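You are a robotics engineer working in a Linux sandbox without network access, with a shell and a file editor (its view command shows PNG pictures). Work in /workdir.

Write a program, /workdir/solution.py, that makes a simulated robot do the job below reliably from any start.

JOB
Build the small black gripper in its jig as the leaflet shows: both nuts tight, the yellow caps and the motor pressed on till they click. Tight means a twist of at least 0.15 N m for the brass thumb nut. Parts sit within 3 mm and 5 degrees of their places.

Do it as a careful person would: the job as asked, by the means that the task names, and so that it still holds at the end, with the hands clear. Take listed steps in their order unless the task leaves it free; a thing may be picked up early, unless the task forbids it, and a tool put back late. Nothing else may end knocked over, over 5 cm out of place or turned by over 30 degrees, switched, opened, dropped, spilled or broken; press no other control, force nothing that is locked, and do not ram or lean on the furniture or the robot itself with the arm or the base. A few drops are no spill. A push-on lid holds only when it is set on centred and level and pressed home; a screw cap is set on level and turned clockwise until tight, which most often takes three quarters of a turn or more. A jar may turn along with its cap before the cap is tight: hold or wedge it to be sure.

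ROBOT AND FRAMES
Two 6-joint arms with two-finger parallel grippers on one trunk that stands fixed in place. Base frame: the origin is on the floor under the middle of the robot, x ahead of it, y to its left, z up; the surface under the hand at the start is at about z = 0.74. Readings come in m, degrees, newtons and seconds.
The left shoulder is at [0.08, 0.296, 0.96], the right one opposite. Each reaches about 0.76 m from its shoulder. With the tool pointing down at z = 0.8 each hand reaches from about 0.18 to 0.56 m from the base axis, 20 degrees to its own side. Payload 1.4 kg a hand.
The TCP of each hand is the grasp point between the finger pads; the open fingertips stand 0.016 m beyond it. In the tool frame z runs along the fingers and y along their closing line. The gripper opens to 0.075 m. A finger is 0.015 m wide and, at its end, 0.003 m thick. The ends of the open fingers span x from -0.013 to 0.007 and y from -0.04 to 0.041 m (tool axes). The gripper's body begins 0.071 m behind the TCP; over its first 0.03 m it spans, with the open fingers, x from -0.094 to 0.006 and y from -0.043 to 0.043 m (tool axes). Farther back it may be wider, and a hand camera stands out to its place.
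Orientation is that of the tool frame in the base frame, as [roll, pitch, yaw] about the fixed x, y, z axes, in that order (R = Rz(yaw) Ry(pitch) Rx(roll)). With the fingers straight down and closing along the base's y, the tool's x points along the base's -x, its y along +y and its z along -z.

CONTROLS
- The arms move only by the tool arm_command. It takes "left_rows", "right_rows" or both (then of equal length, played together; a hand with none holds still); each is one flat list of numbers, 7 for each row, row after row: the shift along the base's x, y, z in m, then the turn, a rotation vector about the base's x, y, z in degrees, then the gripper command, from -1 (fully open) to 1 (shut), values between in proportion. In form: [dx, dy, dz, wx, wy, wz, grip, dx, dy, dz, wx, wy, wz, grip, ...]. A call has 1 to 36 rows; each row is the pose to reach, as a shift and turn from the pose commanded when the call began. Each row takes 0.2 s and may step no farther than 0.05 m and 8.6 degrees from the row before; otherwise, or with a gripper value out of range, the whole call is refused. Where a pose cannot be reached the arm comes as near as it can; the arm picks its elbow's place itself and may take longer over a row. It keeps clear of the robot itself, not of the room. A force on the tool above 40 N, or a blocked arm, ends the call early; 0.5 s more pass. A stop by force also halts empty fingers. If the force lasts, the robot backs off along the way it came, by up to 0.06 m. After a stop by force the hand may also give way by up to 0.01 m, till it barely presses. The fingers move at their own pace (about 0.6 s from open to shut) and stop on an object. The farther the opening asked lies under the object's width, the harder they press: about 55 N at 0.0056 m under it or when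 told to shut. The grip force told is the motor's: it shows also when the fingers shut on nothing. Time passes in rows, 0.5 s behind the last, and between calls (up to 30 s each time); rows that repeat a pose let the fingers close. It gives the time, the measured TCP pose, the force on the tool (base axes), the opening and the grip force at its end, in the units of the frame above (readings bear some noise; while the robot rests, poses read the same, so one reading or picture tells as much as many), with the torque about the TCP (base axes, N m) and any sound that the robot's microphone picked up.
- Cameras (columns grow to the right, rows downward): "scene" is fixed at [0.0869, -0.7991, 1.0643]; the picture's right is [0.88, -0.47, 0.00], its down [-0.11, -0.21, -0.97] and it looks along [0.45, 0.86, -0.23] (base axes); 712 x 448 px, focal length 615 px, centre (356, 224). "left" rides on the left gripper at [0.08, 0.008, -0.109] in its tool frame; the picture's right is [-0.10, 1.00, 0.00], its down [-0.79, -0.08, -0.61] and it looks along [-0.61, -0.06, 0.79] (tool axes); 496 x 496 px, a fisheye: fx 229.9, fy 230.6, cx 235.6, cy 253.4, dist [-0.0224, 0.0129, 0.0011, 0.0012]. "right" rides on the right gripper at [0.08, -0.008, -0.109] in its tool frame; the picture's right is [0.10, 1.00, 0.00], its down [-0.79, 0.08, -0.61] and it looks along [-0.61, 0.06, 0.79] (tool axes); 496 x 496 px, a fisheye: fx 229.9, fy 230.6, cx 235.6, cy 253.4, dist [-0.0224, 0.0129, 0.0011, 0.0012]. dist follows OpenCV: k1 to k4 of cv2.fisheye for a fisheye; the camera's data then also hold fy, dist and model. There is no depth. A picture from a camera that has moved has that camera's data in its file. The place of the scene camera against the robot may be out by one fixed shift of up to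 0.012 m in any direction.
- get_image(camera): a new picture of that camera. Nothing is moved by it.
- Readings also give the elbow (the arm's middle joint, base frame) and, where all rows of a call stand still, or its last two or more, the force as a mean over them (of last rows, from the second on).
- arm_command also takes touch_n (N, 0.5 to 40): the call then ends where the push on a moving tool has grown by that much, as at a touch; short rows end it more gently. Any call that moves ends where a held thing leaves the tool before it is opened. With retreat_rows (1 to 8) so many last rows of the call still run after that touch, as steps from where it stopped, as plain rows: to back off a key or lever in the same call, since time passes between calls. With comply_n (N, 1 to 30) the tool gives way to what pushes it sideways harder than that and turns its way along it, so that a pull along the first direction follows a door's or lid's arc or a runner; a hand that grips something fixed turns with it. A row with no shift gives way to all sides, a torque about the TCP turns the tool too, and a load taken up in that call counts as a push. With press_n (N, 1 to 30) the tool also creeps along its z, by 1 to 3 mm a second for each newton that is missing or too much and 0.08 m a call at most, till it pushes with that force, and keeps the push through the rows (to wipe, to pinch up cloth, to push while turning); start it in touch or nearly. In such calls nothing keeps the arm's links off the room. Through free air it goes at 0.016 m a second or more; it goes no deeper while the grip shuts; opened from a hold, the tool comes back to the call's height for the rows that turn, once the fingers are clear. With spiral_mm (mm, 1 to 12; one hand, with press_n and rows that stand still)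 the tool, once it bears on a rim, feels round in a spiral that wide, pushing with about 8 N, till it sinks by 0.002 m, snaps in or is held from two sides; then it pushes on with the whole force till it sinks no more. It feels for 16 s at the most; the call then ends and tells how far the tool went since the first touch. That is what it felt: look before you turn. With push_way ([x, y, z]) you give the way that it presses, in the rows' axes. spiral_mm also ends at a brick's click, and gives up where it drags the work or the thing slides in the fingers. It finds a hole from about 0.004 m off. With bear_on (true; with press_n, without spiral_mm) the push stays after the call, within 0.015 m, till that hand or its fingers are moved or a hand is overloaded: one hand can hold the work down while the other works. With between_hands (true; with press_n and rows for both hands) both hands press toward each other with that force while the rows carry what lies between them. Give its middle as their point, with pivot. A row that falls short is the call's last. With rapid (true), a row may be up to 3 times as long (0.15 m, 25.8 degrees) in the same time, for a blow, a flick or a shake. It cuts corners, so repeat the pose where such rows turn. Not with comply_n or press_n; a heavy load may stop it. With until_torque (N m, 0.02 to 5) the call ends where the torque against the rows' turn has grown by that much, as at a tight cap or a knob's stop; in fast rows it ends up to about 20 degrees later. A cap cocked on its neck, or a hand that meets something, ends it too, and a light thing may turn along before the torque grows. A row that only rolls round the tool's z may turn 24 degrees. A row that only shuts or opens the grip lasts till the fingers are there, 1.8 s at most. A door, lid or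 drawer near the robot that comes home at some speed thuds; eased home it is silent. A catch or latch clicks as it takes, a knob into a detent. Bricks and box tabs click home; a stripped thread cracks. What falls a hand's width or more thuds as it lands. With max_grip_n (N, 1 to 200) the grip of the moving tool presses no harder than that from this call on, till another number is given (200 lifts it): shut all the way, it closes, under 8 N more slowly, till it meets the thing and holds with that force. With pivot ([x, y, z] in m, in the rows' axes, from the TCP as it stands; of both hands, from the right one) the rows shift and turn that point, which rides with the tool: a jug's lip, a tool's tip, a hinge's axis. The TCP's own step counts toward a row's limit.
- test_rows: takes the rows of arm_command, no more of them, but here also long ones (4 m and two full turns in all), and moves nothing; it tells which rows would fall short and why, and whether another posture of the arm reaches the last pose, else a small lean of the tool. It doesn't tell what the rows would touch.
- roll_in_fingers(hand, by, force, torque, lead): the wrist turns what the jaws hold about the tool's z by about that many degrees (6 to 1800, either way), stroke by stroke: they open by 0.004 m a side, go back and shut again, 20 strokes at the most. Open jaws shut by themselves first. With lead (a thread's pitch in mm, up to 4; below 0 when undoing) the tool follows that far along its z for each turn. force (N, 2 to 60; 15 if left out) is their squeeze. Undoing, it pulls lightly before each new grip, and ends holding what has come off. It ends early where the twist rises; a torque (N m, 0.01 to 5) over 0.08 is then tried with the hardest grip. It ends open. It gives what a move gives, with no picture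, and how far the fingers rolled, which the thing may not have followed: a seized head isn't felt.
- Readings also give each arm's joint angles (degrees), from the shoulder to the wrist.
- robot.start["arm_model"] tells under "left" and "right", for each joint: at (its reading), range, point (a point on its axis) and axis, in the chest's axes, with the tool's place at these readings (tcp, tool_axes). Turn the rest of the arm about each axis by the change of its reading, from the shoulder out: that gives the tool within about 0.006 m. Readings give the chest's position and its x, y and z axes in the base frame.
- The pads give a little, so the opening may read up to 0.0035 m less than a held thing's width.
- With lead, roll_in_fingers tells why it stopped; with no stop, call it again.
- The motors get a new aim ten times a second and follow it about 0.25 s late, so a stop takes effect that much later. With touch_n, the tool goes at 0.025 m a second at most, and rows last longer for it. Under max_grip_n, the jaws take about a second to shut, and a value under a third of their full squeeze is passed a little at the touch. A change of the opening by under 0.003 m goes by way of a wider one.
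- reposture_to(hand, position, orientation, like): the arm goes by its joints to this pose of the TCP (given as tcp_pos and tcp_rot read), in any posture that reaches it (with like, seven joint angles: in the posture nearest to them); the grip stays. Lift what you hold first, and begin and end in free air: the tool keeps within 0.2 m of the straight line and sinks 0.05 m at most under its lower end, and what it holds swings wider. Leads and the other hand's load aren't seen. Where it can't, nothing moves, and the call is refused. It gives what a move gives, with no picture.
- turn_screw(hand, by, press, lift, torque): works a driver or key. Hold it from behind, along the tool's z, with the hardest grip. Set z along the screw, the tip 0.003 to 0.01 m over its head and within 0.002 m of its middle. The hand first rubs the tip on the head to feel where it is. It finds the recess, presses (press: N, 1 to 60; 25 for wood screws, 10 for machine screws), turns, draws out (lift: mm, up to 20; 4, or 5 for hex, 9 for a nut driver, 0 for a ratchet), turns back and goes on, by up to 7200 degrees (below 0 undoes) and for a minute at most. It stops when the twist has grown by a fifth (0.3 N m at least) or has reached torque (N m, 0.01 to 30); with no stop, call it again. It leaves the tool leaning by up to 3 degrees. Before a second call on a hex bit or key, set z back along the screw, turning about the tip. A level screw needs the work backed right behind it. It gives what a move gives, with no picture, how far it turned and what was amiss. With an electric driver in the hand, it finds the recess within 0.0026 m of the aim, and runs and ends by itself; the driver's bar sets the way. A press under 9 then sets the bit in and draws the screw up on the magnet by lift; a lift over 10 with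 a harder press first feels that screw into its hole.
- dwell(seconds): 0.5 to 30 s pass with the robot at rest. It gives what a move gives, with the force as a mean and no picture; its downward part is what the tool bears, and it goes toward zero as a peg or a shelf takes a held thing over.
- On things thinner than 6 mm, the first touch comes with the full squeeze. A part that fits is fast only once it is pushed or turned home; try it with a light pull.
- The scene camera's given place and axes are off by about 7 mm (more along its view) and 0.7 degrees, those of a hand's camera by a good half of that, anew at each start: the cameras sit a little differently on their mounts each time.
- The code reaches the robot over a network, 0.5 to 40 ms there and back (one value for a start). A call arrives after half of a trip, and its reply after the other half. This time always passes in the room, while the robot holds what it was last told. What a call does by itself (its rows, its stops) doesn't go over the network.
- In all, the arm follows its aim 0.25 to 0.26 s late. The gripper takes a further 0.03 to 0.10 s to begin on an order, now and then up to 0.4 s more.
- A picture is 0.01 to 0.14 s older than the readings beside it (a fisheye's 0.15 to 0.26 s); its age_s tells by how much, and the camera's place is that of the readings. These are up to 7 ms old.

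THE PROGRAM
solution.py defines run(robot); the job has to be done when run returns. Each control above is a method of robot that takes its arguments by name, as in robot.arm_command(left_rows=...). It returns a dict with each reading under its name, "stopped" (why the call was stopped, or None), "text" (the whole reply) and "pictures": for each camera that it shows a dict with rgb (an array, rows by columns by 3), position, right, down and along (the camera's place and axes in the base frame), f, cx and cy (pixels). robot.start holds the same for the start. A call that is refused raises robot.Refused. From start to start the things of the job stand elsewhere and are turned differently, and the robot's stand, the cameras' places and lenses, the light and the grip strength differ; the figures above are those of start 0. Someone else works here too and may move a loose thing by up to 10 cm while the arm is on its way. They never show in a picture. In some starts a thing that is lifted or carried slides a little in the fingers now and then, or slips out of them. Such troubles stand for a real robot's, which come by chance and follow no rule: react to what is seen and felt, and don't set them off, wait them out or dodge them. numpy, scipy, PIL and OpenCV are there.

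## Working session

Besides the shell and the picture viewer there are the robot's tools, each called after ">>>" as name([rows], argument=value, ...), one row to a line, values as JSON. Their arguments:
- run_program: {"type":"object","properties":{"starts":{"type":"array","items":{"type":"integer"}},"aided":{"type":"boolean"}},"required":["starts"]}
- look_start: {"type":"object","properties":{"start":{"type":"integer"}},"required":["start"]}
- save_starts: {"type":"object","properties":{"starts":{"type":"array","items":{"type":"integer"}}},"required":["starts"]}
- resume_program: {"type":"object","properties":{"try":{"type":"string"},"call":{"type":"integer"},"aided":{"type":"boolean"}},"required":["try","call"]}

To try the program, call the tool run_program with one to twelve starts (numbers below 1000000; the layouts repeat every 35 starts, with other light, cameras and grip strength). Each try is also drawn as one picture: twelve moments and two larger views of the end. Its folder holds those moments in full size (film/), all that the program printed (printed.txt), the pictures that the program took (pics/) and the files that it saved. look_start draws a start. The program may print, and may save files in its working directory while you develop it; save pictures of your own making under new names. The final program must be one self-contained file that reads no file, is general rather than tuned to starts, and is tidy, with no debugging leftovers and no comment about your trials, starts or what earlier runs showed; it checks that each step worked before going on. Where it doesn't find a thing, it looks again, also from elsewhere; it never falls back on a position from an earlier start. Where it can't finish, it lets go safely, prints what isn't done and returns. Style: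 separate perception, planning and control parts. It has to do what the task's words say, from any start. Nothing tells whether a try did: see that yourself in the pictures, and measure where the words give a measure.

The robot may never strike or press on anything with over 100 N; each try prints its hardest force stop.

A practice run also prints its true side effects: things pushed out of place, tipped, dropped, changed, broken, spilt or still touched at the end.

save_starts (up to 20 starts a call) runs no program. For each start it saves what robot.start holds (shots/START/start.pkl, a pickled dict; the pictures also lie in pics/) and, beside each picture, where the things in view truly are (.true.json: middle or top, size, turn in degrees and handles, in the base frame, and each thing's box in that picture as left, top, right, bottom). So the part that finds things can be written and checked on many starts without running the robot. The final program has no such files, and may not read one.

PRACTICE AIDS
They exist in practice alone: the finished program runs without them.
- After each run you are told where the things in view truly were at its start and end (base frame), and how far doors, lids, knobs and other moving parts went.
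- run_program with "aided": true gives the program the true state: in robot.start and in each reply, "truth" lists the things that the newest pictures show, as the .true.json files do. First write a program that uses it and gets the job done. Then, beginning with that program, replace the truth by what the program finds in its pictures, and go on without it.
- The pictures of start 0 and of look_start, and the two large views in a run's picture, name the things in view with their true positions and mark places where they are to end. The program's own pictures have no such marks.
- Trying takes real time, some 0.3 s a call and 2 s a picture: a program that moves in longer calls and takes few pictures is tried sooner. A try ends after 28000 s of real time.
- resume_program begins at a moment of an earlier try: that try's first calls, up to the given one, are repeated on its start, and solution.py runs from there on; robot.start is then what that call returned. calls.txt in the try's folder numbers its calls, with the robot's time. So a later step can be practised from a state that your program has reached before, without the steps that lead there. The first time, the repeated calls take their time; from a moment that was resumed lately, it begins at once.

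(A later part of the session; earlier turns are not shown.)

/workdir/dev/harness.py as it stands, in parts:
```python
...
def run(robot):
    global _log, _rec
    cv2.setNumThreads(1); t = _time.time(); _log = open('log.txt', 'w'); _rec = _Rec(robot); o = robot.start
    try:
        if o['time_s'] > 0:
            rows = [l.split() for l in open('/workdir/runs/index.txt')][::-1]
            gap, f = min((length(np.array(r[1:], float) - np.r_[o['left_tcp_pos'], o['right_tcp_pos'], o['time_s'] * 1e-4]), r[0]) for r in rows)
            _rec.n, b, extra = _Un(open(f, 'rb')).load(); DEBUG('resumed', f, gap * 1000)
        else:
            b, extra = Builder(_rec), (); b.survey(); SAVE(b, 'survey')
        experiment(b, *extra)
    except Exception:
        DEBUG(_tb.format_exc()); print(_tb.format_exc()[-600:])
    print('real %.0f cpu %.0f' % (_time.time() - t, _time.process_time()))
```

>>> run_program(starts=[0,36,41,50,52])

```text
start 0: the program ran to its end; ended at 294 s after 176 calls; force stops 0; side effects: grip gear1 is still touched; picture: runs/011_start0/film.png
truly, at the start (base frame, m): gripper body middle [0.536, 0.123, 0.758], turned 13.0 degrees; brass gear link middle [0.484, 0.366, 0.752], turned -152.0 degrees; idler link middle [0.516, 0.219, 0.752], turned 177.0 degrees; left gripper finger middle [0.291, 0.037, 0.753], turned 92.0 degrees; finger pad middle [0.569, 0.315, 0.748], turned 148.0 degrees; steel gear link middle [0.56, -0.334, 0.752], turned 36.0 degrees; idler link middle [0.427, -0.251, 0.752], turned 6.0 degrees; right gripper finger middle [0.429, -0.172, 0.753], turned -69.0 degrees; finger pad middle [0.529, -0.176, 0.748], turned 38.0 degrees; drive pinion middle [0.348, 0.14, 0.751], turned 93.0 degrees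; gear sensor middle [0.355, 0.1, 0.744], turned 176.0 degrees; gripper cover middle [0.298, -0.115, 0.743], turned 46.0 degrees; pin cap middle [0.365, 0.329, 0.746], turned 79.0 degrees; pin cap middle [0.53, 0.29, 0.746], turned -152.0 degrees; brass thumb nut middle [0.439, -0.344, 0.748], turned 112.0 degrees; pin cap middle [0.584, -0.16, 0.746], turned -115.0 degrees
truly, at the end (base frame, m): gripper body middle [0.467, -0.016, 0.767], turned -90.0 degrees; brass gear link middle [0.491, 0.012, 0.77], turned 50.0 degrees; idler link middle [0.516, 0.219, 0.752], turned 177.0 degrees; left gripper finger middle [0.291, 0.037, 0.753], turned 92.0 degrees; finger pad middle [0.569, 0.315, 0.748], turned 148.0 degrees; steel gear link middle [0.49, -0.045, 0.794], turned -51.0 degrees; idler link middle [0.427, -0.251, 0.752], turned 6.0 degrees; right gripper finger middle [0.429, -0.172, 0.753], turned -69.0 degrees; finger pad middle [0.529, -0.176, 0.748], turned 38.0 degrees; drive pinion middle [0.348, 0.14, 0.751], turned 93.0 degrees; gear sensor middle [0.355, 0.1, 0.744], turned 176.0 degrees; gripper cover middle [0.298, -0.115, 0.743], turned 46.0 degrees; pin cap middle [0.365, 0.329, 0.746], turned 79.0 degrees; pin cap middle [0.53, 0.29, 0.746], turned -152.0 degrees; brass thumb nut middle [0.439, -0.344, 0.748], turned 112.0 degrees; pin cap middle [0.584, -0.16, 0.746], turned -115.0 degrees
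Traceback (most recent call last):
  File "solution.py", line 1812, in run
    experiment(b, *extra)
    ~~~~~~~~~~^^^^^^^^^^^
  File "solution.py", line 1749, in experiment
    if step.label not in b.built: b.do_step(step); SAVE(b, step.label)
                                  ~~~~~~~~~^^^^^^
  File "solution.py", line 1740, in do_step
    self.insert(step, load, transfer.goal)
    ~~~~~~~~~~~^^^^^^^^^^^^^^^^^^^^^^^^^^^
  File "solution.py", line 1722, in insert
    raise RuntimeError("it does not go on")
RuntimeError: it does not go on

real 309 cpu 22

start 36: the program ran to its end; ended at 844 s after 527 calls; force stops 0; side effects: grip pad0 is still touched; picture: runs/011_start36/film.png
truly, at the start (base frame, m): gripper body middle [0.429, 0.178, 0.757], turned -89.0 degrees; brass gear link middle [0.353, 0.04, 0.752], turned -56.0 degrees; idler link middle [0.543, 0.133, 0.752], turned 121.0 degrees; left gripper finger middle [0.625, 0.186, 0.753], turned 169.0 degrees; finger pad middle [0.491, 0.291, 0.748], turned 34.0 degrees; steel gear link middle [0.342, -0.191, 0.752], turned 155.0 degrees; idler link middle [0.334, -0.435, 0.752], turned 91.0 degrees; right gripper finger middle [0.541, -0.442, 0.753], turned 151.0 degrees; finger pad middle [0.525, -0.246, 0.748], turned 47.0 degrees; drive pinion middle [0.235, 0.437, 0.751], turned 161.0 degrees; gear sensor middle [0.591, 0.34, 0.744], turned 37.0 degrees; gripper cover middle [0.257, -0.298, 0.743], turned -172.0 degrees; pin cap middle [0.349, 0.331, 0.746], turned 60.0 degrees; pin cap middle [0.543, 0.292, 0.746], turned 39.0 degrees; brass thumb nut middle [0.432, -0.182, 0.748], turned 58.0 degrees; pin cap middle [0.457, -0.375, 0.746], turned 79.0 degrees
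truly, at the end (base frame, m): gripper body middle [0.467, -0.014, 0.767], turned -90.0 degrees; brass gear link middle [0.49, 0.013, 0.77], turned 49.0 degrees; idler link middle [0.518, -0.039, 0.77], turned -51.0 degrees; left gripper finger middle [0.546, 0.02, 0.779], turned -89.0 degrees; finger pad middle [0.575, 0.006, 0.812], turned 87.0 degrees; steel gear link middle [0.491, -0.043, 0.77], turned -50.0 degrees; idler link middle [0.518, 0.009, 0.77], turned 49.0 degrees; right gripper finger middle [0.544, -0.049, 0.779], turned -89.0 degrees; finger pad middle [0.525, -0.246, 0.748], turned 47.0 degrees; drive pinion middle [0.454, 0.002, 0.769], turned -90.0 degrees; gear sensor middle [0.447, -0.032, 0.765], turned 81.0 degrees; gripper cover middle [0.257, -0.298, 0.743], turned -172.0 degrees; pin cap middle [0.508, 0.033, 0.782], turned 8.0 degrees; pin cap middle [0.438, -0.092, 0.757], turned 152.0 degrees; brass thumb nut middle [0.432, -0.182, 0.748], turned 58.0 degrees; pin cap middle [0.519, -0.063, 0.781], turned 127.0 degrees
Traceback (most recent call last):
  File "solution.py", line 1812, in run
    experiment(b, *extra)
    ~~~~~~~~~~^^^^^^^^^^^
  File "solution.py", line 1749, in experiment
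    if step.label not in b.built: b.do_step(step); SAVE(b, step.label)
                                  ~~~~~~~~~^^^^^^
  File "solution.py", line 1740, in do_step
    self.insert(step, load, transfer.goal)
    ~~~~~~~~~~~^^^^^^^^^^^^^^^^^^^^^^^^^^^
  File "solution.py", line 1722, in insert
    raise RuntimeError("it does not go on")
RuntimeError: it does not go on

real 979 cpu 39

start 41: the program ran to its end; ended at 886 s after 542 calls; force stops 0; side effects: grip cap01 is still touched; picture: runs/011_start41/film.png
truly, at the start (base frame, m): gripper body middle [0.642, 0.105, 0.757], turned -91.0 degrees; brass gear link middle [0.683, 0.255, 0.752], turned 63.0 degrees; idler link middle [0.42, 0.173, 0.752], turned 1.0 degrees; left gripper finger middle [0.645, 0.384, 0.753], turned 58.0 degrees; finger pad middle [0.387, 0.281, 0.748], turned 121.0 degrees; steel gear link middle [0.44, -0.239, 0.752], turned 3.0 degrees; idler link middle [0.393, -0.054, 0.752], turned 134.0 degrees; right gripper finger middle [0.325, -0.266, 0.753], turned 86.0 degrees; finger pad middle [0.401, -0.172, 0.748], turned -94.0 degrees; drive pinion middle [0.561, 0.306, 0.751], turned 39.0 degrees; gear sensor middle [0.56, 0.229, 0.744], turned 96.0 degrees; gripper cover middle [0.602, -0.239, 0.743], turned -144.0 degrees; pin cap middle [0.335, 0.33, 0.746], turned 151.0 degrees; pin cap middle [0.635, 0.191, 0.746], turned 45.0 degrees; brass thumb nut middle [0.352, -0.325, 0.748], turned -45.0 degrees; pin cap middle [0.578, -0.396, 0.746], turned 49.0 degrees
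truly, at the end (base frame, m): gripper body middle [0.567, -0.065, 0.767], turned -90.0 degrees; brass gear link middle [0.591, -0.037, 0.77], turned 52.0 degrees; idler link middle [0.618, -0.041, 0.77], turned 51.0 degrees; left gripper finger middle [0.645, -0.029, 0.779], turned -90.0 degrees; finger pad middle [0.387, 0.281, 0.748], turned 121.0 degrees; steel gear link middle [0.59, -0.093, 0.77], turned -51.0 degrees; idler link middle [0.618, -0.089, 0.77], turned -51.0 degrees; right gripper finger middle [0.645, -0.101, 0.779], turned -91.0 degrees; finger pad middle [0.401, -0.172, 0.748], turned -94.0 degrees; drive pinion middle [0.554, -0.049, 0.769], turned -18.0 degrees; gear sensor middle [0.552, -0.083, 0.762], turned -91.0 degrees; gripper cover middle [0.602, -0.239, 0.743], turned -144.0 degrees; pin cap middle [0.632, -0.106, 0.782], turned 159.0 degrees; pin cap middle [0.602, -0.114, 0.789], turned 75.0 degrees; brass thumb nut middle [0.352, -0.325, 0.748], turned -45.0 degrees; pin cap middle [0.607, -0.016, 0.781], turned 60.0 degrees
 in do_step
    self.insert(step, load, transfer.goal)
    ~~~~~~~~~~~^^^^^^^^^^^^^^^^^^^^^^^^^^^
  File "solution.py", line 1721, in insert
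    rig.ease(hand, load.tool_for(goal, step.depth + 0.016), 0.1)
    ~~~~~~~~^^^^^^^^^^^^^^^^^^^^^^^^^^^^^^^^^^^^^^^^^^^^^^^^^^^^
  File "solution.py", line 1525, in ease
    if self.play({hand: self.paced(hand, [self.aim_for(hand, goal)], speed)}, **options):
                                          ~~~~~~~~~~~~^^^^^^^^^^^^
  File "solution.py", line 1520, in aim_for
    raise Setback("a pose is out of reach")
<run_path>.Setback: a pose is out of reach

real 941 cpu 37

start 50: the program ran to its end; ended at 306 s after 178 calls; force stops 0; side effects: grip gear1 is still touched; picture: runs/011_start50/film.png
truly, at the start (base frame, m): gripper body middle [0.612, 0.27, 0.757], turned -103.0 degrees; brass gear link middle [0.728, 0.346, 0.752], turned 137.0 degrees; idler link middle [0.43, 0.196, 0.752], turned -158.0 degrees; left gripper finger middle [0.612, 0.135, 0.753], turned -8.0 degrees; finger pad middle [0.374, 0.039, 0.748], turned 54.0 degrees; steel gear link middle [0.295, -0.285, 0.752], turned -84.0 degrees; idler link middle [0.338, -0.016, 0.752], turned 48.0 degrees; right gripper finger middle [0.41, -0.252, 0.753], turned -162.0 degrees; finger pad middle [0.676, -0.172, 0.748], turned -23.0 degrees; drive pinion middle [0.335, 0.091, 0.751], turned 145.0 degrees; gear sensor middle [0.524, 0.274, 0.744], turned -132.0 degrees; gripper cover middle [0.528, -0.156, 0.743], turned 3.0 degrees; pin cap middle [0.518, 0.456, 0.746], turned -167.0 degrees; pin cap middle [0.408, 0.263, 0.746], turned -86.0 degrees; brass thumb nut middle [0.681, 0.056, 0.748], turned -13.0 degrees; pin cap middle [0.7, -0.419, 0.746], turned 64.0 degrees
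truly, at the end (base frame, m): gripper body middle [0.516, -0.015, 0.767], turned -91.0 degrees; brass gear link middle [0.54, 0.013, 0.77], turned 50.0 degrees; idler link middle [0.43, 0.196, 0.752], turned -158.0 degrees; left gripper finger middle [0.612, 0.135, 0.753], turned -8.0 degrees; finger pad middle [0.374, 0.039, 0.748], turned 54.0 degrees; steel gear link middle [0.54, -0.043, 0.794], turned -50.0 degrees; idler link middle [0.338, -0.016, 0.752], turned 48.0 degrees; right gripper finger middle [0.41, -0.252, 0.753], turned -162.0 degrees; finger pad middle [0.676, -0.172, 0.748], turned -23.0 degrees; drive pinion middle [0.335, 0.091, 0.751], turned 145.0 degrees; gear sensor middle [0.524, 0.274, 0.744], turned -132.0 degrees; gripper cover middle [0.528, -0.156, 0.743], turned 3.0 degrees; pin cap middle [0.518, 0.456, 0.746], turned -167.0 degrees; pin cap middle [0.408, 0.263, 0.746], turned -86.0 degrees; brass thumb nut middle [0.681, 0.056, 0.748], turned -13.0 degrees; pin cap middle [0.7, -0.419, 0.746], turned 64.0 degrees
Traceback (most recent call last):
  File "solution.py", line 1812, in run
    experiment(b, *extra)
    ~~~~~~~~~~^^^^^^^^^^^
  File "solution.py", line 1749, in experiment
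    if step.label not in b.built: b.do_step(step); SAVE(b, step.label)
                                  ~~~~~~~~~^^^^^^
  File "solution.py", line 1740, in do_step
    self.insert(step, load, transfer.goal)
    ~~~~~~~~~~~^^^^^^^^^^^^^^^^^^^^^^^^^^^
  File "solution.py", line 1722, in insert
    raise RuntimeError("it does not go on")
RuntimeError: it does not go on

real 335 cpu 23

start 52: the program ran to its end; ended at 128 s after 82 calls; force stops 0; side effects: none; picture: runs/011_start52/film.png
truly, at the start (base frame, m): gripper body middle [0.551, 0.21, 0.758], turned -90.0 degrees; brass gear link middle [0.361, 0.11, 0.752], turned -173.0 degrees; idler link middle [0.658, 0.173, 0.752], turned -160.0 degrees; left gripper finger middle [0.452, 0.409, 0.753], turned 178.0 degrees; finger pad middle [0.659, 0.346, 0.748], turned 101.0 degrees; steel gear link middle [0.732, -0.198, 0.752], turned 173.0 degrees; idler link middle [0.633, -0.111, 0.752], turned -103.0 degrees; right gripper finger middle [0.452, -0.119, 0.753], turned 13.0 degrees; finger pad middle [0.539, -0.147, 0.748], turned -150.0 degrees; drive pinion middle [0.649, 0.277, 0.751], turned 45.0 degrees; gear sensor middle [0.481, 0.479, 0.744], turned 165.0 degrees; gripper cover middle [0.368, -0.371, 0.743], turned -156.0 degrees; pin cap middle [0.532, 0.442, 0.746], turned -20.0 degrees; pin cap middle [0.386, 0.271, 0.746], turned -14.0 degrees; brass thumb nut middle [0.577, -0.238, 0.748], turned 88.0 degrees; pin cap middle [0.536, -0.292, 0.746], turned -148.0 degrees
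truly, at the end (base frame, m): gripper body middle [0.516, 0.035, 0.768], turned -90.0 degrees; brass gear link middle [0.48, 0.128, 0.76], turned 110.0 degrees; idler link middle [0.658, 0.173, 0.752], turned -160.0 degrees; left gripper finger middle [0.452, 0.409, 0.753], turned 178.0 degrees; finger pad middle [0.659, 0.346, 0.748], turned 101.0 degrees; steel gear link middle [0.732, -0.198, 0.752], turned 173.0 degrees; idler link middle [0.633, -0.111, 0.752], turned -103.0 degrees; right gripper finger middle [0.452, -0.119, 0.753], turned 13.0 degrees; finger pad middle [0.539, -0.147, 0.748], turned -150.0 degrees; gear sensor middle [0.481, 0.479, 0.744], turned 165.0 degrees; gripper cover middle [0.368, -0.371, 0.743], turned -156.0 degrees; pin cap middle [0.532, 0.442, 0.746], turned -20.0 degrees; pin cap middle [0.386, 0.271, 0.746], turned -14.0 degrees; brass thumb nut middle [0.577, -0.238, 0.748], turned 88.0 degrees; pin cap middle [0.536, -0.292, 0.746], turned -148.0 degrees; pin cap middle [0.398, -0.022, 0.746], turned 53.0 degrees
        ~~~~~~~~~^^^^^^
  File "solution.py", line 1740, in do_step
    self.insert(step, load, transfer.goal)
    ~~~~~~~~~~~^^^^^^^^^^^^^^^^^^^^^^^^^^^
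  File "solution.py", line 1693, in insert
    self.travel(hand, [load.tool_for(goal, HOVER)], load)
    ~~~~~~~~~~~^^^^^^^^^^^^^^^^^^^^^^^^^^^^^^^^^^^^^^^^^^
  File "solution.py", line 1608, in travel
    return rig.follow({hand: route}, 0.7 if load else 1.0)
           ~~~~~~~~~~^^^^^^^^^^^^^^^^^^^^^^^^^^^^^^^^^^^^^
  File "solution.py", line 1514, in follow
    raise Setback("a move was cut short")
<run_path>.Setback: a move was cut short

real 127 cpu 18
```

```bash
cd /workdir && cat > dev/lg <<'E'
#!/bin/bash
sed -e 's/  */ /g; s/\[ /[/g; s/-0\.0\b/0/g; s/\b0\.0\b/0/g; s/\b0\././g' /workdir/runs/$1/log.txt | awk -v a=${2:-0} -v b=${3:-99999} '($1+0>0) && ($1>=a && $1<=b)' | cut -c1-${W:-220}
E
sed -i 's/print(_tb.format_exc()\[-600:\])/print(_tb.format_exc()[-90:])/' dev/harness.py
for n in 0 36 41 50 52; do echo "#$n"; dev/lg 011_start$n | grep -E "\[t=|search|setback"; done; dev/lg 011_start52 73 | tail -8; dev/lg 011_start0 133 160; dev/lg 011_start50 138 152; echo; dev/lg 011_start41 | grep -E "==|SAVED ab| in |dither" | sed 's/\[[^]]*\] height//' | tail -52
```

```text
#0
#36
180 search [(array([624.4, 108.2, 750.7]), np.float64(.59719543263133))]
180 setback the part has been moved
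412 [t=659] left hand out of reach, approached as far as the arm can: row 4 (row 4: the arm would meet the other arm; short by .006 m and 0 degrees)
#41
453 [t=739] heard: snap
#50
#52
 82 [t=128] stopped in row 23 (left hand): the held thing left the tool; the commanded pose is now the measured one
 76 hover [-.6 -.1 -.7 0 0 -.4] .48
 77 down [-.1 .3 -1.1 .2 .2 0] [.5 .2 0]
 78 down [1.6 -.6 1.0 -.2 -.4 .1] [-.8 0 -.8]
 79 down [.7 -.2 -3.0 -.1 -.3 .1] [-1.7 -.1 3.3]
 80 shut 12.20 [.9 1.0 -1.4 .3 -.4 0] -.16
 81 lifted 12.20
 82 [t=128] stopped in row 23 (left hand): the held thing left the tool; the commanded pose is now the measured one
 82 Traceback (most recent call last):
133 near [1.5 -.7 1.0 .1 -.1 0]
134 in [.6 -.8 -3.2 -.3 0 -.1] height 8.67 [-.7 .2 .2]
135 dither [.1 -.5 -1.3 -.4 -.1 .2] height 6.76 [-1.0 -.1 -1.5]
136 in [0 -.7 -6.3 -.3 0 0] height 3.27 [1.3 1.4 2.4]
137 dither [-.5 -.8 -6.1 -.5 .3 -.2] height 3.11 [-1.0 -.1 .8]
139 watch [-.5 .3 .8 .5 -.7 -.1] .50 seat [.6 .7 -.2]
139 held at [.2 .2 4.0 .6 -.5 1.1]
142 watch [-.5 .3 1.0 .5 -.8 -.2] .56 seat [.8 .7 -.1]
143 near [-.3 0 -1.5 -.2 0 0] 11.90
145 watch [-.5 .3 .9 .4 -.9 -.2] .55 seat [.8 .7 0]
146 near [1.3 .7 1.2 0 -.2 .1]
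147 in [0 .3 -2.3 -.1 0 .1] height 7.79 [0 -1.1 -.2]
148 in [-.1 -.1 -6.9 -.1 -.1 .1] height 3.89 [-.7 .1 2.6]
149 dither [0 -.3 -6.4 .1 -.3 -.3] height 3.44 [-7.1 -4.6 2.0]
151 watch [-.4 .3 .8 .6 -.8 -.2] .50 seat [.7 .7 -.1]
151 held at [.2 .2 4.0 .2 -.2 .4]
154 watch [-.5 .2 1.0 .3 -.9 -.3] .55 seat [.7 .9 -.3]
155 near [-.5 -.3 -1.6 -.1 .1 .2] 11.90
157 watch [-.6 .2 .9 .3 -.8 -.3] .54 seat [.8 .8 -.1]
158 near [.3 .6 2.2 0 0 0]
159 in [.6 .1 .3 0 -.2 .1] height 5.23 [-.9 -1.7 -.4]
160 in [-.2 .2 -7.2 -.2 .1 0] height 4.24 [4.6 2.6 2.7]
138 dither [.2 .5 -6.7 .2 -.3 -.1] height 3.73 [-1.8 .9 2.4]
140 watch [-.4 -.1 .5 .3 -1.0 0] .48 seat [.5 .9 -.5]
140 held at [.5 -.4 3.8 -.1 0 -.3]
143 watch [-.4 -.1 .6 .4 -.9 -.1] .54 seat [-.1 .9 -1.0]
144 near [.6 .4 -1.1 .2 0 0] 12.00
146 watch [-1.1 0 .8 .1 -.9 .1] .56 seat [-.1 .6 -.7]
147 near [-.3 -.8 1.2 -.1 0 0]
148 in [-.4 0 -6.1 0 .2 0] height 11.65 [-.6 1.1 2.2]
149 dither [-.8 -.2 .7 0 .2 -.2] height 4.77 [.3 -.5 1.0]
150 in [-.7 0 -7.0 0 .1 -.1] height 3.96 [-1.6 1.2 3.3]
151 dither [-.4 .5 -6.9 .1 0 0] height 3.95 [-.9 2.2 4.2]

116 == right gear link left 13.00 45.00 True 2.86
134 in  13.27 [2.2 -.9 3.0]
135 dither  13.11 [-3.7 1.4 1.1]
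145 in  3.78 [-6.8 3.7 1.5]
146 in  3.26 [5.0 -3.1 1.3]
147 dither  3.07 [-8.0 5.8 .3]
157 in  5.39 [-3.7 1.9 -.2]
158 in  2.87 [.2 .4 .9]
167 == left idler link right 13.00 35.00 True 2.74
185 in  3.20 [-2.2 .1 -1.0]
186 in  .06 [-3.2 -.5 .5]
195 == right idler link right 13.00 10.00 False 4.59
210 == right idler link left 13.00 50.00 True 3.58
228 in  6.41 [.6 .1 .4]
229 in  -.97 [-10.4 6.2 3.1]
238 == sensor left 24.00 10.00 False 2.69
253 == sensor right 24.00 17.00 True 1.69
271 in  -.75 [4.8 4.0 1.0]
272 in  -1.28 [-3.3 -1.3 .3]
281 == pinion left 8.00 30.00 True 1.59
299 in  6.09 [-6.9 5.1 1.6]
300 dither  .72 [2.0 -.9 2.4]
301 in  1.39 [-.7 1.9 .6]
310 == left finger left 14.80 45.00 False 5.05
325 == left finger right 14.80 45.00 True 2.72
343 in  16.23 [1.8 2.0 2.9]
344 dither  14.87 [-3.4 -1.6 .7]
354 in  14.79 [-1.5 -.8 2.5]
355 dither  9.56 [1.2 .8 .3]
356 in  .91 [6.0 5.4 1.0]
365 == right finger right 14.80 10.00 False 2.56
380 == right finger right 14.80 30.00 True 1.55
397 in  9.49 [-1.0 -.7 -.1]
398 in  1.08 [-1.2 -.1 2.1]
407 == left idler cap right 14.00 40.00 True 2.15
424 SAVED above left idler cap t=696
425 in  2.05 [-2.3 -.9 .3]
426 in  2.03 [-2.3 -1.0 .4]
435 == left gear cap right 14.00 35.00 True 1.82
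452 SAVED above left gear cap t=737
453 in  2.66 [-6.4 -4.1 .1]
454 in  2.97 [8.1 4.4 2.3]
463 == right idler cap left 14.00 10.00 False 2.61
478 == right idler cap right 14.00 30.00 True 1.61
495 SAVED above right idler cap t=808
496 in  2.69 [0 -1.0 .8]
497 in  1.40 [.2 -.7 1.4]
506 == right gear cap left 14.00 24.00 False 2.65
521 == right gear cap right 14.00 24.00 True 1.41
538 SAVED above right gear cap t=878
539 in  8.50 [-6.1 -2.4 .1]
540 dither  8.36 [-2.4 -.6 1.4]
```

```bash
cd /workdir; ls; wc -l src/*.py; ls dev runs
```

```text
dev
pics
runs
shots
solution.py
src
start0
  105 src/a_geometry.py
  190 src/b_shape.py
   90 src/c_arm.py
  156 src/c_things.py
  198 src/d_vision.py
  137 src/e_calibrate.py
  161 src/f_detect.py
   69 src/g_bench.py
   63 src/h_terrain.py
  176 src/i_grasps.py
   86 src/j_routes.py
  104 src/m_rig.py
  211 src/n_builder.py
 1746 total
dev:
build.py
ed.py
fitfing.py
fitjig.py
fitkin.py
fitkin2.py
fitkin3.py
fitparts.py
fits.py
harness.py
intr.py
kin0.py
lg
load.py
m.py
rect0.py
t_cal.py
t_det.py
t_fake.py
t_plan.py
util0.py
x1.py
x2.py
x_survey.py

runs:
002_start0
003_start9
004_start0
005_start0
005_start3
005_start4
005_start9
006_start0
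006_start3
007_start0
008_start0
008_start36
008_start37
008_start41
008_start42
008_start43
008_start47
008_start48
008_start50
008_start51
008_start52
008_start54
009_start0
009_start36
009_start50
010_start0
011_start0
011_start36
011_start41
011_start50
011_start52
index.txt
```

```bash
cd /workdir; cat src/a_geometry.py src/b_shape.py src/c_things.py
```

```text
"""Builds the link gripper in its jig, step by step as the leaflet shows.

The file has five parts: geometry, models of the things, perception, planning and control.
Poses are 4 x 4 matrices in metres. The things' drawings are in millimetres, in the jig's
axes: x to the right, y towards the gripper's finger tips, z up.
"""
import collections
import functools
import itertools

import cv2
import numpy as np
from scipy import ndimage
from scipy.spatial import ConvexHull, cKDTree
from scipy.spatial.transform import Rotation

# ======================================================================================
# Geometry
# ======================================================================================

MM = 0.001
DEG = np.pi / 180
UP = np.array([0.0, 0.0, 1.0])
HANDS = ("left", "right")
OTHER = {"left": "right", "right": "left"}
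OUTWARD = {"left": 1.0, "right": -1.0}


def rot_x(angle):
    c, s = np.cos(angle), np.sin(angle)
    return np.array([[1, 0, 0], [0, c, -s], [0, s, c]])


def rot_y(angle):
    c, s = np.cos(angle), np.sin(angle)
    return np.array([[c, 0, s], [0, 1, 0], [-s, 0, c]])


def rot_z(angle):
    c, s = np.cos(angle), np.sin(angle)
    return np.array([[c, -s, 0], [s, c, 0], [0, 0, 1]])


def rot_of(vector):
    return cv2.Rodrigues(np.asarray(vector, float))[0]


def vector_of(rotation):
    return Rotation.from_matrix(rotation).as_rotvec()


def pose(position=(0, 0, 0), rotation=None):
    matrix = np.eye(4)
    matrix[:3, 3] = position
    if rotation is not None:
        matrix[:3, :3] = rotation
    return matrix


def flat_pose(x, y, z, yaw=0.0):
    return pose((x, y, z), rot_z(yaw))


def inverse(matrix):
    return pose(-matrix[:3, :3].T @ matrix[:3, 3], matrix[:3, :3].T)


def apply(matrix, points):
    return np.asarray(points) @ matrix[:3, :3].T + matrix[:3, 3]


def nudged(matrix, step):
    """The pose shifted by step[:3] and turned about its own origin by step[3:], in outer axes."""
    return pose(matrix[:3, 3] + step[:3], rot_of(step[3:]) @ matrix[:3, :3])


def difference(to, since):
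    """The step for which nudged(since, step) equals to."""
    return np.r_[to[:3, 3] - since[:3, 3], vector_of(to[:3, :3] @ since[:3, :3].T)]


def raised(matrix, height):
    return pose(matrix[:3, 3] + height * UP, matrix[:3, :3])


def yaw_of(matrix):
    return np.arctan2(matrix[1, 0] - matrix[0, 1], matrix[0, 0] + matrix[1, 1])


def tilt_of(matrix):
    return np.arccos(np.clip(matrix[2, 2], -1, 1))


def wrapped(angle, period=2 * np.pi):
    return (angle + period / 2) % period - period / 2


def length(vectors):
    return np.linalg.norm(vectors, axis=-1)


def unit(vectors):
    return vectors / (length(vectors)[..., None] + 1e-12)


# ======================================================================================
# Models of the things
# ======================================================================================


def arc(centre, radius, start, end, step=15):
    angles = np.linspace(start, end, max(2, round(abs(end - start) / step) + 1)) * DEG
    return np.asarray(centre) + radius * np.c_[np.cos(angles), np.sin(angles)]


def circle(centre, diameter):
    return arc(centre, diameter / 2, 0, 350, 10)


def rounded(corners, radii):
    """A polygon whose corners are rounded off with the given radii."""
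    corners, points = np.asarray(corners, float), []
    for i, radius in enumerate(np.broadcast_to(radii, len(corners))):
        before = unit(corners[i] - corners[i - 1])
        after = unit(corners[(i + 1) % len(corners)] - corners[i])
        turn = np.arctan2(before[0] * after[1] - before[1] * after[0], before @ after)
        inward = np.sign(turn) * np.array([-before[1], before[0]])
        centre = corners[i] + radius * (inward - before * abs(np.tan(turn / 2)))
        start = np.arctan2(-inward[1], -inward[0]) / DEG
        points += list(arc(centre, radius, start, start + turn / DEG)) if radius else [corners[i]]
    return np.array(points)


def box(x0, y0, x1, y1, radius=0):
    return rounded([(x0, y0), (x1, y0), (x1, y1), (x0, y1)], radius)


def mirrored(outline):
    return (np.asarray(outline) * (-1, 1))[::-1]


def teeth(count, root, tip, foot_width, tip_width, phase):
    """The outline of a spur gear, with one tooth at the angle phase (degrees)."""
    flank = np.array([(root, -foot_width / 2, 0), (tip, -tip_width / 2, 0),
                      (tip, tip_width / 2, 0), (root, foot_width / 2, 0)])
    return np.vstack([flank @ rot_z((phase + 360 * i / count) * DEG).T for i in range(count)])[:, :2]


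class Solid:
    """An upright prism: a counter-clockwise outline with holes, between two heights (mm)."""

    def __init__(self, material, bottom, top, outline, holes=(), spacing=1.2):
        self.material, self.bottom, self.top, self.spacing = material, bottom, top, spacing
        self.outline, self.holes = np.asarray(outline, float), list(holes)

    def mirror(self):
        return Solid(self.material, self.bottom, self.top, mirrored(self.outline),
                     [mirrored(hole) for hole in self.holes], self.spacing)

    def loops(self):
        return [self.outline] + [hole[::-1] for hole in self.holes]


class Edges:
    """Sample points on a thing's edges: place, direction, outward side and material."""

    def __init__(self, points, tangents, outward, materials):
        self.points, self.tangents, self.outward, self.materials = points, tangents, outward, materials

    def __len__(self):
        return len(self.points)

    def __getitem__(self, chosen):
        return Edges(self.points[chosen], self.tangents[chosen], self.outward[chosen], self.materials[chosen])


class Shape:
    """A rigid thing made of solids. It tells which edges a camera sees and what it hides."""

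    CELL = 0.25 * MM

    def __init__(self, solids):
        self.solids = solids
        corners = np.vstack([solid.outline for solid in solids])
        self.low = np.r_[corners.min(0) - 1, min(solid.bottom for solid in solids)] * MM
        self.high = np.r_[corners.max(0) + 1, max(solid.top for solid in solids)] * MM
        self.middle = (self.low + self.high) / 2
        self.radius = length(corners * MM - self.middle[:2]).max()
        self._sample_edges()
        self._draw_heights()
        self.roof, self.sole = self._top_points(3), self._top_points(10) * (1, 1, 0)

    def _sample_edges(self):
        """Each sample has the normals of the two faces that meet in it."""
        rows = []
        for solid in self.solids:
            if solid.material is None:
                continue
            material = MATERIALS.index(solid.material)
            for loop in solid.loops():
                sides = np.roll(loop, -1, 0) - loop
                ends = np.cumsum(length(sides))
                along = np.c_[unit(sides), np.zeros(len(loop))]
                normals = np.cross(along, UP)
                count = round(ends[-1] / solid.spacing)
                for distance in (np.arange(count) + 0.5) * ends[-1] / count:
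                    i = np.searchsorted(ends, distance)
                    x, y = loop[i] + sides[i] - (ends[i] - distance) * along[i, :2]
                    rows.append((x, y, solid.top, *along[i], *normals[i], *UP, material))
                    rows.append((x, y, solid.bottom, *along[i], *normals[i], *-UP, material))
                for i in np.flatnonzero(np.cross(np.roll(along, 1, 0), along)[:, 2] > 0):
                    for z in np.arange(solid.bottom + 1, solid.top - 0.9, solid.spacing):
                        rows.append((*loop[i], z, *UP, *normals[i - 1], *normals[i], material))
        rows = np.array(rows)
        self.points, self.tangents = rows[:, :3] * MM, rows[:, 3:6]
        self.faces, self.materials = (rows[:, 6:9], rows[:, 9:12]), rows[:, 12].astype(int)

    def _draw_heights(self):
        size = np.ceil((self.high - self.low)[:2] / self.CELL).astype(int) + 1
        self.heights = np.full(size, self.low[2] - MM, np.float32)
        for solid in sorted(self.solids, key=lambda solid: solid.top):
            mask = np.zeros(size, np.uint8)
            loops = [(loop * MM - self.low[:2])[:, ::-1] / self.CELL for loop in solid.loops()]
            cv2.fillPoly(mask, [np.round(loop).astype(np.int32) for loop in loops], 1)
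            self.heights[cv2.erode(mask, np.ones((3, 3))) > 0] = solid.top * MM

    def _top_points(self, stride):
        heights = self.heights[::stride, ::stride]
        covered = heights > self.low[2]
        return np.c_[self.low[:2] + np.argwhere(covered) * stride * self.CELL, heights[covered]]

    def height_at(self, points):
        cells = np.round((points[..., :2] - self.low[:2]) / self.CELL).astype(int)
        cells = np.clip(cells, 0, np.array(self.heights.shape) - 1)
        return self.heights[cells[..., 0], cells[..., 1]]

    def edges_from(self, eye):
        """The outlines, and the creases round the top faces, that are turned to the eye."""
        first, second = (np.sum((eye - self.points) * face, 1) > 0 for face in self.faces)
        crease = first & second & (self.faces[1][:, 2] > 0.5)
        outward = np.where(crease[:, None], self.faces[0] - UP, self.faces[0] + self.faces[1])
        materials = np.where(crease, CREASE_OF[self.materials], self.materials)
        edges = Edges(self.points, self.tangents, outward, materials)
        edges = edges[((first != second) | crease) & (materials >= 0)]
        return edges[~self.hides(edges.points + 0.3 * MM * unit(self._lift(edges)), eye)]

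    @staticmethod
    def _lift(edges):
        return np.c_[edges.outward[:, :2], np.abs(edges.outward[:, 2])]

    def hides(self, points, eye):
        """Which of the points (in this thing's frame) are hidden behind it from the eye."""
        rays = eye - points + 1e-9
        bounds = np.sort([(self.low - points) / rays, (self.high - points) / rays], axis=0)
        enter = np.maximum(bounds[0].max(1), 0.6 * MM / length(rays))
        leave = np.minimum(bounds[1].min(1), 1.0)
        hidden = leave > enter
        if hidden.any():
            span = (leave - enter)[hidden]
            steps = np.linspace(0, 1, int(np.clip((span * length(rays[hidden])).max() / MM, 2, 70)))
            way = points[hidden, None] + (enter[hidden, None] + span[:, None] * steps)[..., None] * rays[hidden, None]
            hidden[hidden] = (self.height_at(way) - 0.2 * MM > way[..., 2]).any(1)
        return hidden


class Hulls:
    """Convex bodies that stand in a camera's way."""

    def __init__(self, corner_sets, margin):
        self.planes = [np.unique(ConvexHull(corners).equations.round(6), axis=0) for corners in corner_sets]
        self.margin = margin

    def hides(self, points, eye):
        hidden = np.zeros(len(points), bool)
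        for planes in self.planes:
            start = points @ planes[:, :3].T + planes[:, 3] - self.margin
            rate = (eye - points) @ planes[:, :3].T + 1e-12
            enter = np.where(rate < 0, -start / rate, 0).max(1)
            leave = np.where(rate > 0, -start / rate, 1).min(1)
            hidden |= np.maximum(enter, 0) < np.minimum(leave, 1)
        return hidden


# For each material, the mix of red, green and blue that falls on leaving it. Bare metal
# mirrors its surroundings, so any change of colour counts there.
EDGE_COLOURS = {
    "black": (-0.45, -0.35, -0.2), "green": (-1.2, 0.6, 0.0), "plate": (-0.95, 0.0, 1.0),
    "red": (0.6, -0.9, 0.0), "blue": (-0.6, 0.0, 0.5), "yellow": (0.2, 0.45, -0.95),
    "white": (0.0, 0.3, 0.7), "crease": (0.5, 0.5, 0.5), "metal": (0.0, 0.0, 0.0),
}
MATERIALS = list(EDGE_COLOURS)
METAL = MATERIALS.index("metal")
CREASES = {"plate": "crease", "red": "crease", "blue": "crease", "yellow": "crease", "metal": "metal"}
CREASE_OF = np.array([MATERIALS.index(CREASES[name]) if name in CREASES else -1 for name in MATERIALS])

def pin(centre, diameter, bottom, top, material="metal"):
    return Solid(material, bottom, top, circle(centre, diameter), spacing=0.8)


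def both_sides(solids):
    return solids + [solid.mirror() for solid in solids]


TABLE = 0.74
JIG_PLATE = 10 * MM
LEAFLET_LEAN = 30 * DEG
PEDESTAL_FRONT, PEDESTAL_SIDE, PEDESTAL_HEIGHT = 0.165, 0.46, 0.16
LINK_ANGLE = 40
LINK_ARM = 42 * np.array([np.cos(LINK_ANGLE * DEG), np.sin(LINK_ANGLE * DEG)])
GEAR_PIN, IDLER_PIN = np.array([16.3, 0.0]), np.array([8.0, 24.0])
STUD, PINION_PIN, SENSOR_SEAT = np.array([46.0, -28.2]), np.array([-16.3, -26.4]), np.array([18.0, -29.0])
FINGER_TAB = np.array([-26.7, 68.0])
PLATE_OUTLINE = rounded([(-55, -41), (55, -41), (55, 13), (17, 13), (17, 33), (-17, 33), (-17, 13), (-55, 13)],
                        [6.5, 6.5, 6.5, 0, 6.5, 6.5, 0, 6.5])


def jig_solids():
    def slot(centre, start, end):
        bend = arc(centre, 7.4, LINK_ANGLE + 90, LINK_ANGLE - 90, 20)
        run_out = [point + LINK_ARM * (at - point[axis]) / LINK_ARM[axis]
                   for point, (axis, at) in ((bend[0], start), (bend[-1], end))]
        return np.vstack([run_out[0], bend, run_out[1]])

    rest = np.vstack([slot(GEAR_PIN + LINK_ARM, (0, 29), (1, 19.3)), (64, 19.3), (64, 66.2), (29, 66.2),
                      slot(IDLER_PIN + LINK_ARM, (0, 29), (0, 29))])
    return [Solid("plate", -JIG_PLATE / MM, 0, box(-84.2, -79.3, 84.2, 115), spacing=3)] + both_sides([
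        Solid("green", 0, 4.9, [(42, -47.8), (62, -47.8), (62, -33.9), (55.8, -33.9), (55.8, -41.5), (42, -41.5)]),
        Solid("green", 0, 4.9, [(42, 14), (55.8, 14), (55.8, 4.3), (62, 4.3), (62, 20.2), (42, 20.2)]),
        Solid("green", 0, 15.4, box(15.2, 88.3, 26.8, 103.9)),
        Solid(None, 0, 8, box(29, 19.3, 64, 66.2)),
        Solid("green", 8, 10, rest)])


def body_solids():
    return [Solid("black", 0, 8, PLATE_OUTLINE), Solid("black", 0, 16, box(-14.5, -60, 14.5, -41)),
            pin(PINION_PIN, 5.5, 8, 14.5), pin(SENSOR_SEAT - (6, 0), 4, 8, 14), pin(SENSOR_SEAT + (6, 0), 4, 8, 14),
            *both_sides([pin(GEAR_PIN, 6, 8, 20.5), pin(IDLER_PIN, 6, 8, 20.5),
                         pin(STUD, 11.6, 8, 16), pin(STUD, 5, 16, 34)])]


def idler_solids():
    outline = np.vstack([arc((0, 0), 6.5, 90, 270), arc((42, 0), 6.5, -90, 90)])
    return [Solid("metal", 0, 7, outline, [circle((0, 0), 6.7)]), pin((42, 0), 5.8, 7, 23)]


def gear_link_solids():
    gear = teeth(16, 13.5, 17.5, 3.0, 1.4, 17.0)
    gear = gear[(gear[:, 0] < 0) | (abs(gear[:, 1]) > 7)]
    outline = np.vstack([gear, (12, -6.5), arc((42, 0), 6.5, -90, 90), (12, 6.5)])
    return [Solid("metal", 0, 7, outline, [circle((0, 0), 6.7)]), pin((42, 0), 5.8, 7, 23)]


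def finger_solids():
    spine = np.array([(0, 0), IDLER_PIN - GEAR_PIN, (FINGER_TAB[0], 51.7), (FINGER_TAB[0], 75.5)])
    ways = unit(np.diff(spine, axis=0))
    angles, normals = np.arctan2(ways[:, 1], ways[:, 0]) / DEG, ways[:, ::-1] * (1, -1)
    widths = np.array([7.4, 7.0, 7.0])
    mitres = np.array([np.linalg.solve(normals[i:i + 2], widths[i:i + 2]) for i in (0, 1)])
    outline = np.vstack([arc(spine[0], widths[0], angles[0] + 90, angles[0] + 270), spine[1:3] + mitres,
                         arc(spine[3], widths[2], angles[2] - 90, angles[2] + 90), (spine[1:3] - mitres)[::-1]])
    return [Solid("black", 0, 7, outline, [circle(hole, 6.7) for hole in spine[:2]]),
            Solid("black", 7, 25, box(*(FINGER_TAB - (3, 11)), *(FINGER_TAB + (3, 11))))]


def cover_solids():
    holes = [circle(at * (side, 1), size) for side in (-1, 1) for at, size in ((GEAR_PIN, 7.5), (IDLER_PIN, 7.5), (STUD, 6.3))]
    return [Solid("black", 0, 6, PLATE_OUTLINE, holes + [circle(PINION_PIN, 17)])]


class Kind:
    """A kind of thing: its shape, its colour at the height shown_at, and the turn that maps it on itself."""

    def __init__(self, name, solids, tone=None, period=360, shown_at=5):
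        self.name, self.shape, self.tone = name, Shape(solids), tone
        self.period, self.shown_at = period * DEG, shown_at * MM


class Thing:
    """One thing of a kind, at a pose."""

    def __init__(self, kind, place, score=1.0):
        self.kind, self.place, self.score = kind, place, score

    @property
    def middle(self):
        return apply(self.place, self.kind.shape.middle)

    def overlaps(self, other):
        """Whether the two claim the same patch of the table."""
        small, large = sorted((self, other), key=lambda thing: thing.kind.shape.radius)
        if length(self.middle[:2] - other.middle[:2]) > large.kind.shape.radius + small.kind.shape.radius:
            return False
        heights = large.kind.shape.height_at(apply(inverse(large.place) @ small.place, small.kind.shape.sole))
        return np.mean(heights > large.kind.shape.low[2]) > 0.25


JIG = Kind("jig", jig_solids())
BODY = Kind("body", body_solids(), "black")
BRASS_LINK = Kind("brass gear link", gear_link_solids(), "brass")
STEEL_LINK = Kind("steel gear link", gear_link_solids(), "steel")
IDLER = Kind("idler link", idler_solids(), "steel")
SENSOR = Kind("sensor", [Solid("blue", 0, 8, box(-12, -7, 12, 7, 2), [circle((x, 0), 4.8) for x in (-6, 6)], 0.8)], "blue", 180)
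PINION = Kind("pinion", [Solid("white", 0, 7, teeth(10, 7.7, 11.5, 3.0, 1.4, 0), spacing=0.8),
                         pin((0, 0), 8, 7, 21.5, "white")], "white", 36)
LEFT_FINGER = Kind("left finger", [solid.mirror() for solid in finger_solids()], "black")
RIGHT_FINGER = Kind("right finger", finger_solids(), "black")
CAP = Kind("cap", [pin((0, 0), 14, 0, 12.5, "yellow")], "yellow", 0)
PAD = Kind("pad", [Solid("red", 0, 16, box(-7.5, -15, 7.5, 15, 2.2), [box(-3.5, -11.4, 3.5, 11.4)])], "red", 180)
COVER = Kind("cover", cover_solids(), "black")
NUT = Kind("nut", [Solid("metal", 0, 16, circle((0, 0), 24), [circle((0, 0), 7)])], "brass", 0)
MOTOR = Kind("motor", [pin((0, 0), 25.3, 0, 45), pin((0, 0), 24, 45, 50, "black")], "black", 0, shown_at=48)

# A robot finger in the tool's axes, with y counted from its pad: the outline that the hand's
# camera sees, and cross-sections as (z, x of its back, y of its inner face, y of its outer face).
FINGER_OUTLINE = np.array([(6.3, 23.3, -49.8), (6.3, 15.9, -31.8), (6.3, 7.6, -12.0), (6.3, 3.1, 13.2), (5.9, 2.6, 16.0),
                           (6.0, 0.1, 14.9), (-4.3, -0.2, 14.0), (-20.7, 0.3, -2.4), (-44.3, 2.2, -27.0)]) * MM
FINGER_SECTIONS = np.array([(16, -4, 0, 2.8), (-12, -28, 0.8, 7.6), (-48, -80, 3, 23), (-60, -93, 3.6, 24)]) * MM
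FINGER_FRONT = 6.3 * MM
FULL_OPENING = 75 * MM


class OpenFingers:
    """The outline of the fully opened fingers, for locating the hand in its own camera."""

    def __init__(self):
        rows = []
        outwards = [(0, 1, 0)] * 4 + [(0, 0, 1)] + [(0, -1, 0)] * 3
        for side in ((1, 1, 1), (1, -1, 1)):
            for start, end, outward in zip(FINGER_OUTLINE, FINGER_OUTLINE[1:], outwards):
                count = max(2, round(length(end - start) / (1.5 * MM)))
                for share in (np.arange(count) + 0.5) / count:
                    point = start + share * (end - start) + (0, FULL_OPENING / 2, 0)
                    rows.append(np.array([point, unit(end - start), outward]) * side)
        self.edges = Edges(*np.swapaxes(rows, 0, 1), np.full(len(rows), MATERIALS.index("black")))

    def edges_from(self, _eye):
        return self.edges


@functools.lru_cache(maxsize=None)
def hand_hulls(opening_mm, margin=1.5 * MM):
    """The fingers and the gripper's body, as things that block a view."""
    corner_sets = [list(itertools.product((-0.095, 0.01), (-0.063, 0.063), (-0.09, -0.05))),
                   list(itertools.product((-0.078, -0.01), (-0.034, 0.034), (-0.25, -0.09)))]
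    for side in (-1, 1):
        sections = [[(x, side * (opening_mm * MM / 2 + y), z) for x in (back, FINGER_FRONT) for y in faces]
                    for z, back, *faces in FINGER_SECTIONS]
        corner_sets += [lower + upper for lower, upper in zip(sections, sections[1:])]
    return Hulls(corner_sets, margin)
```

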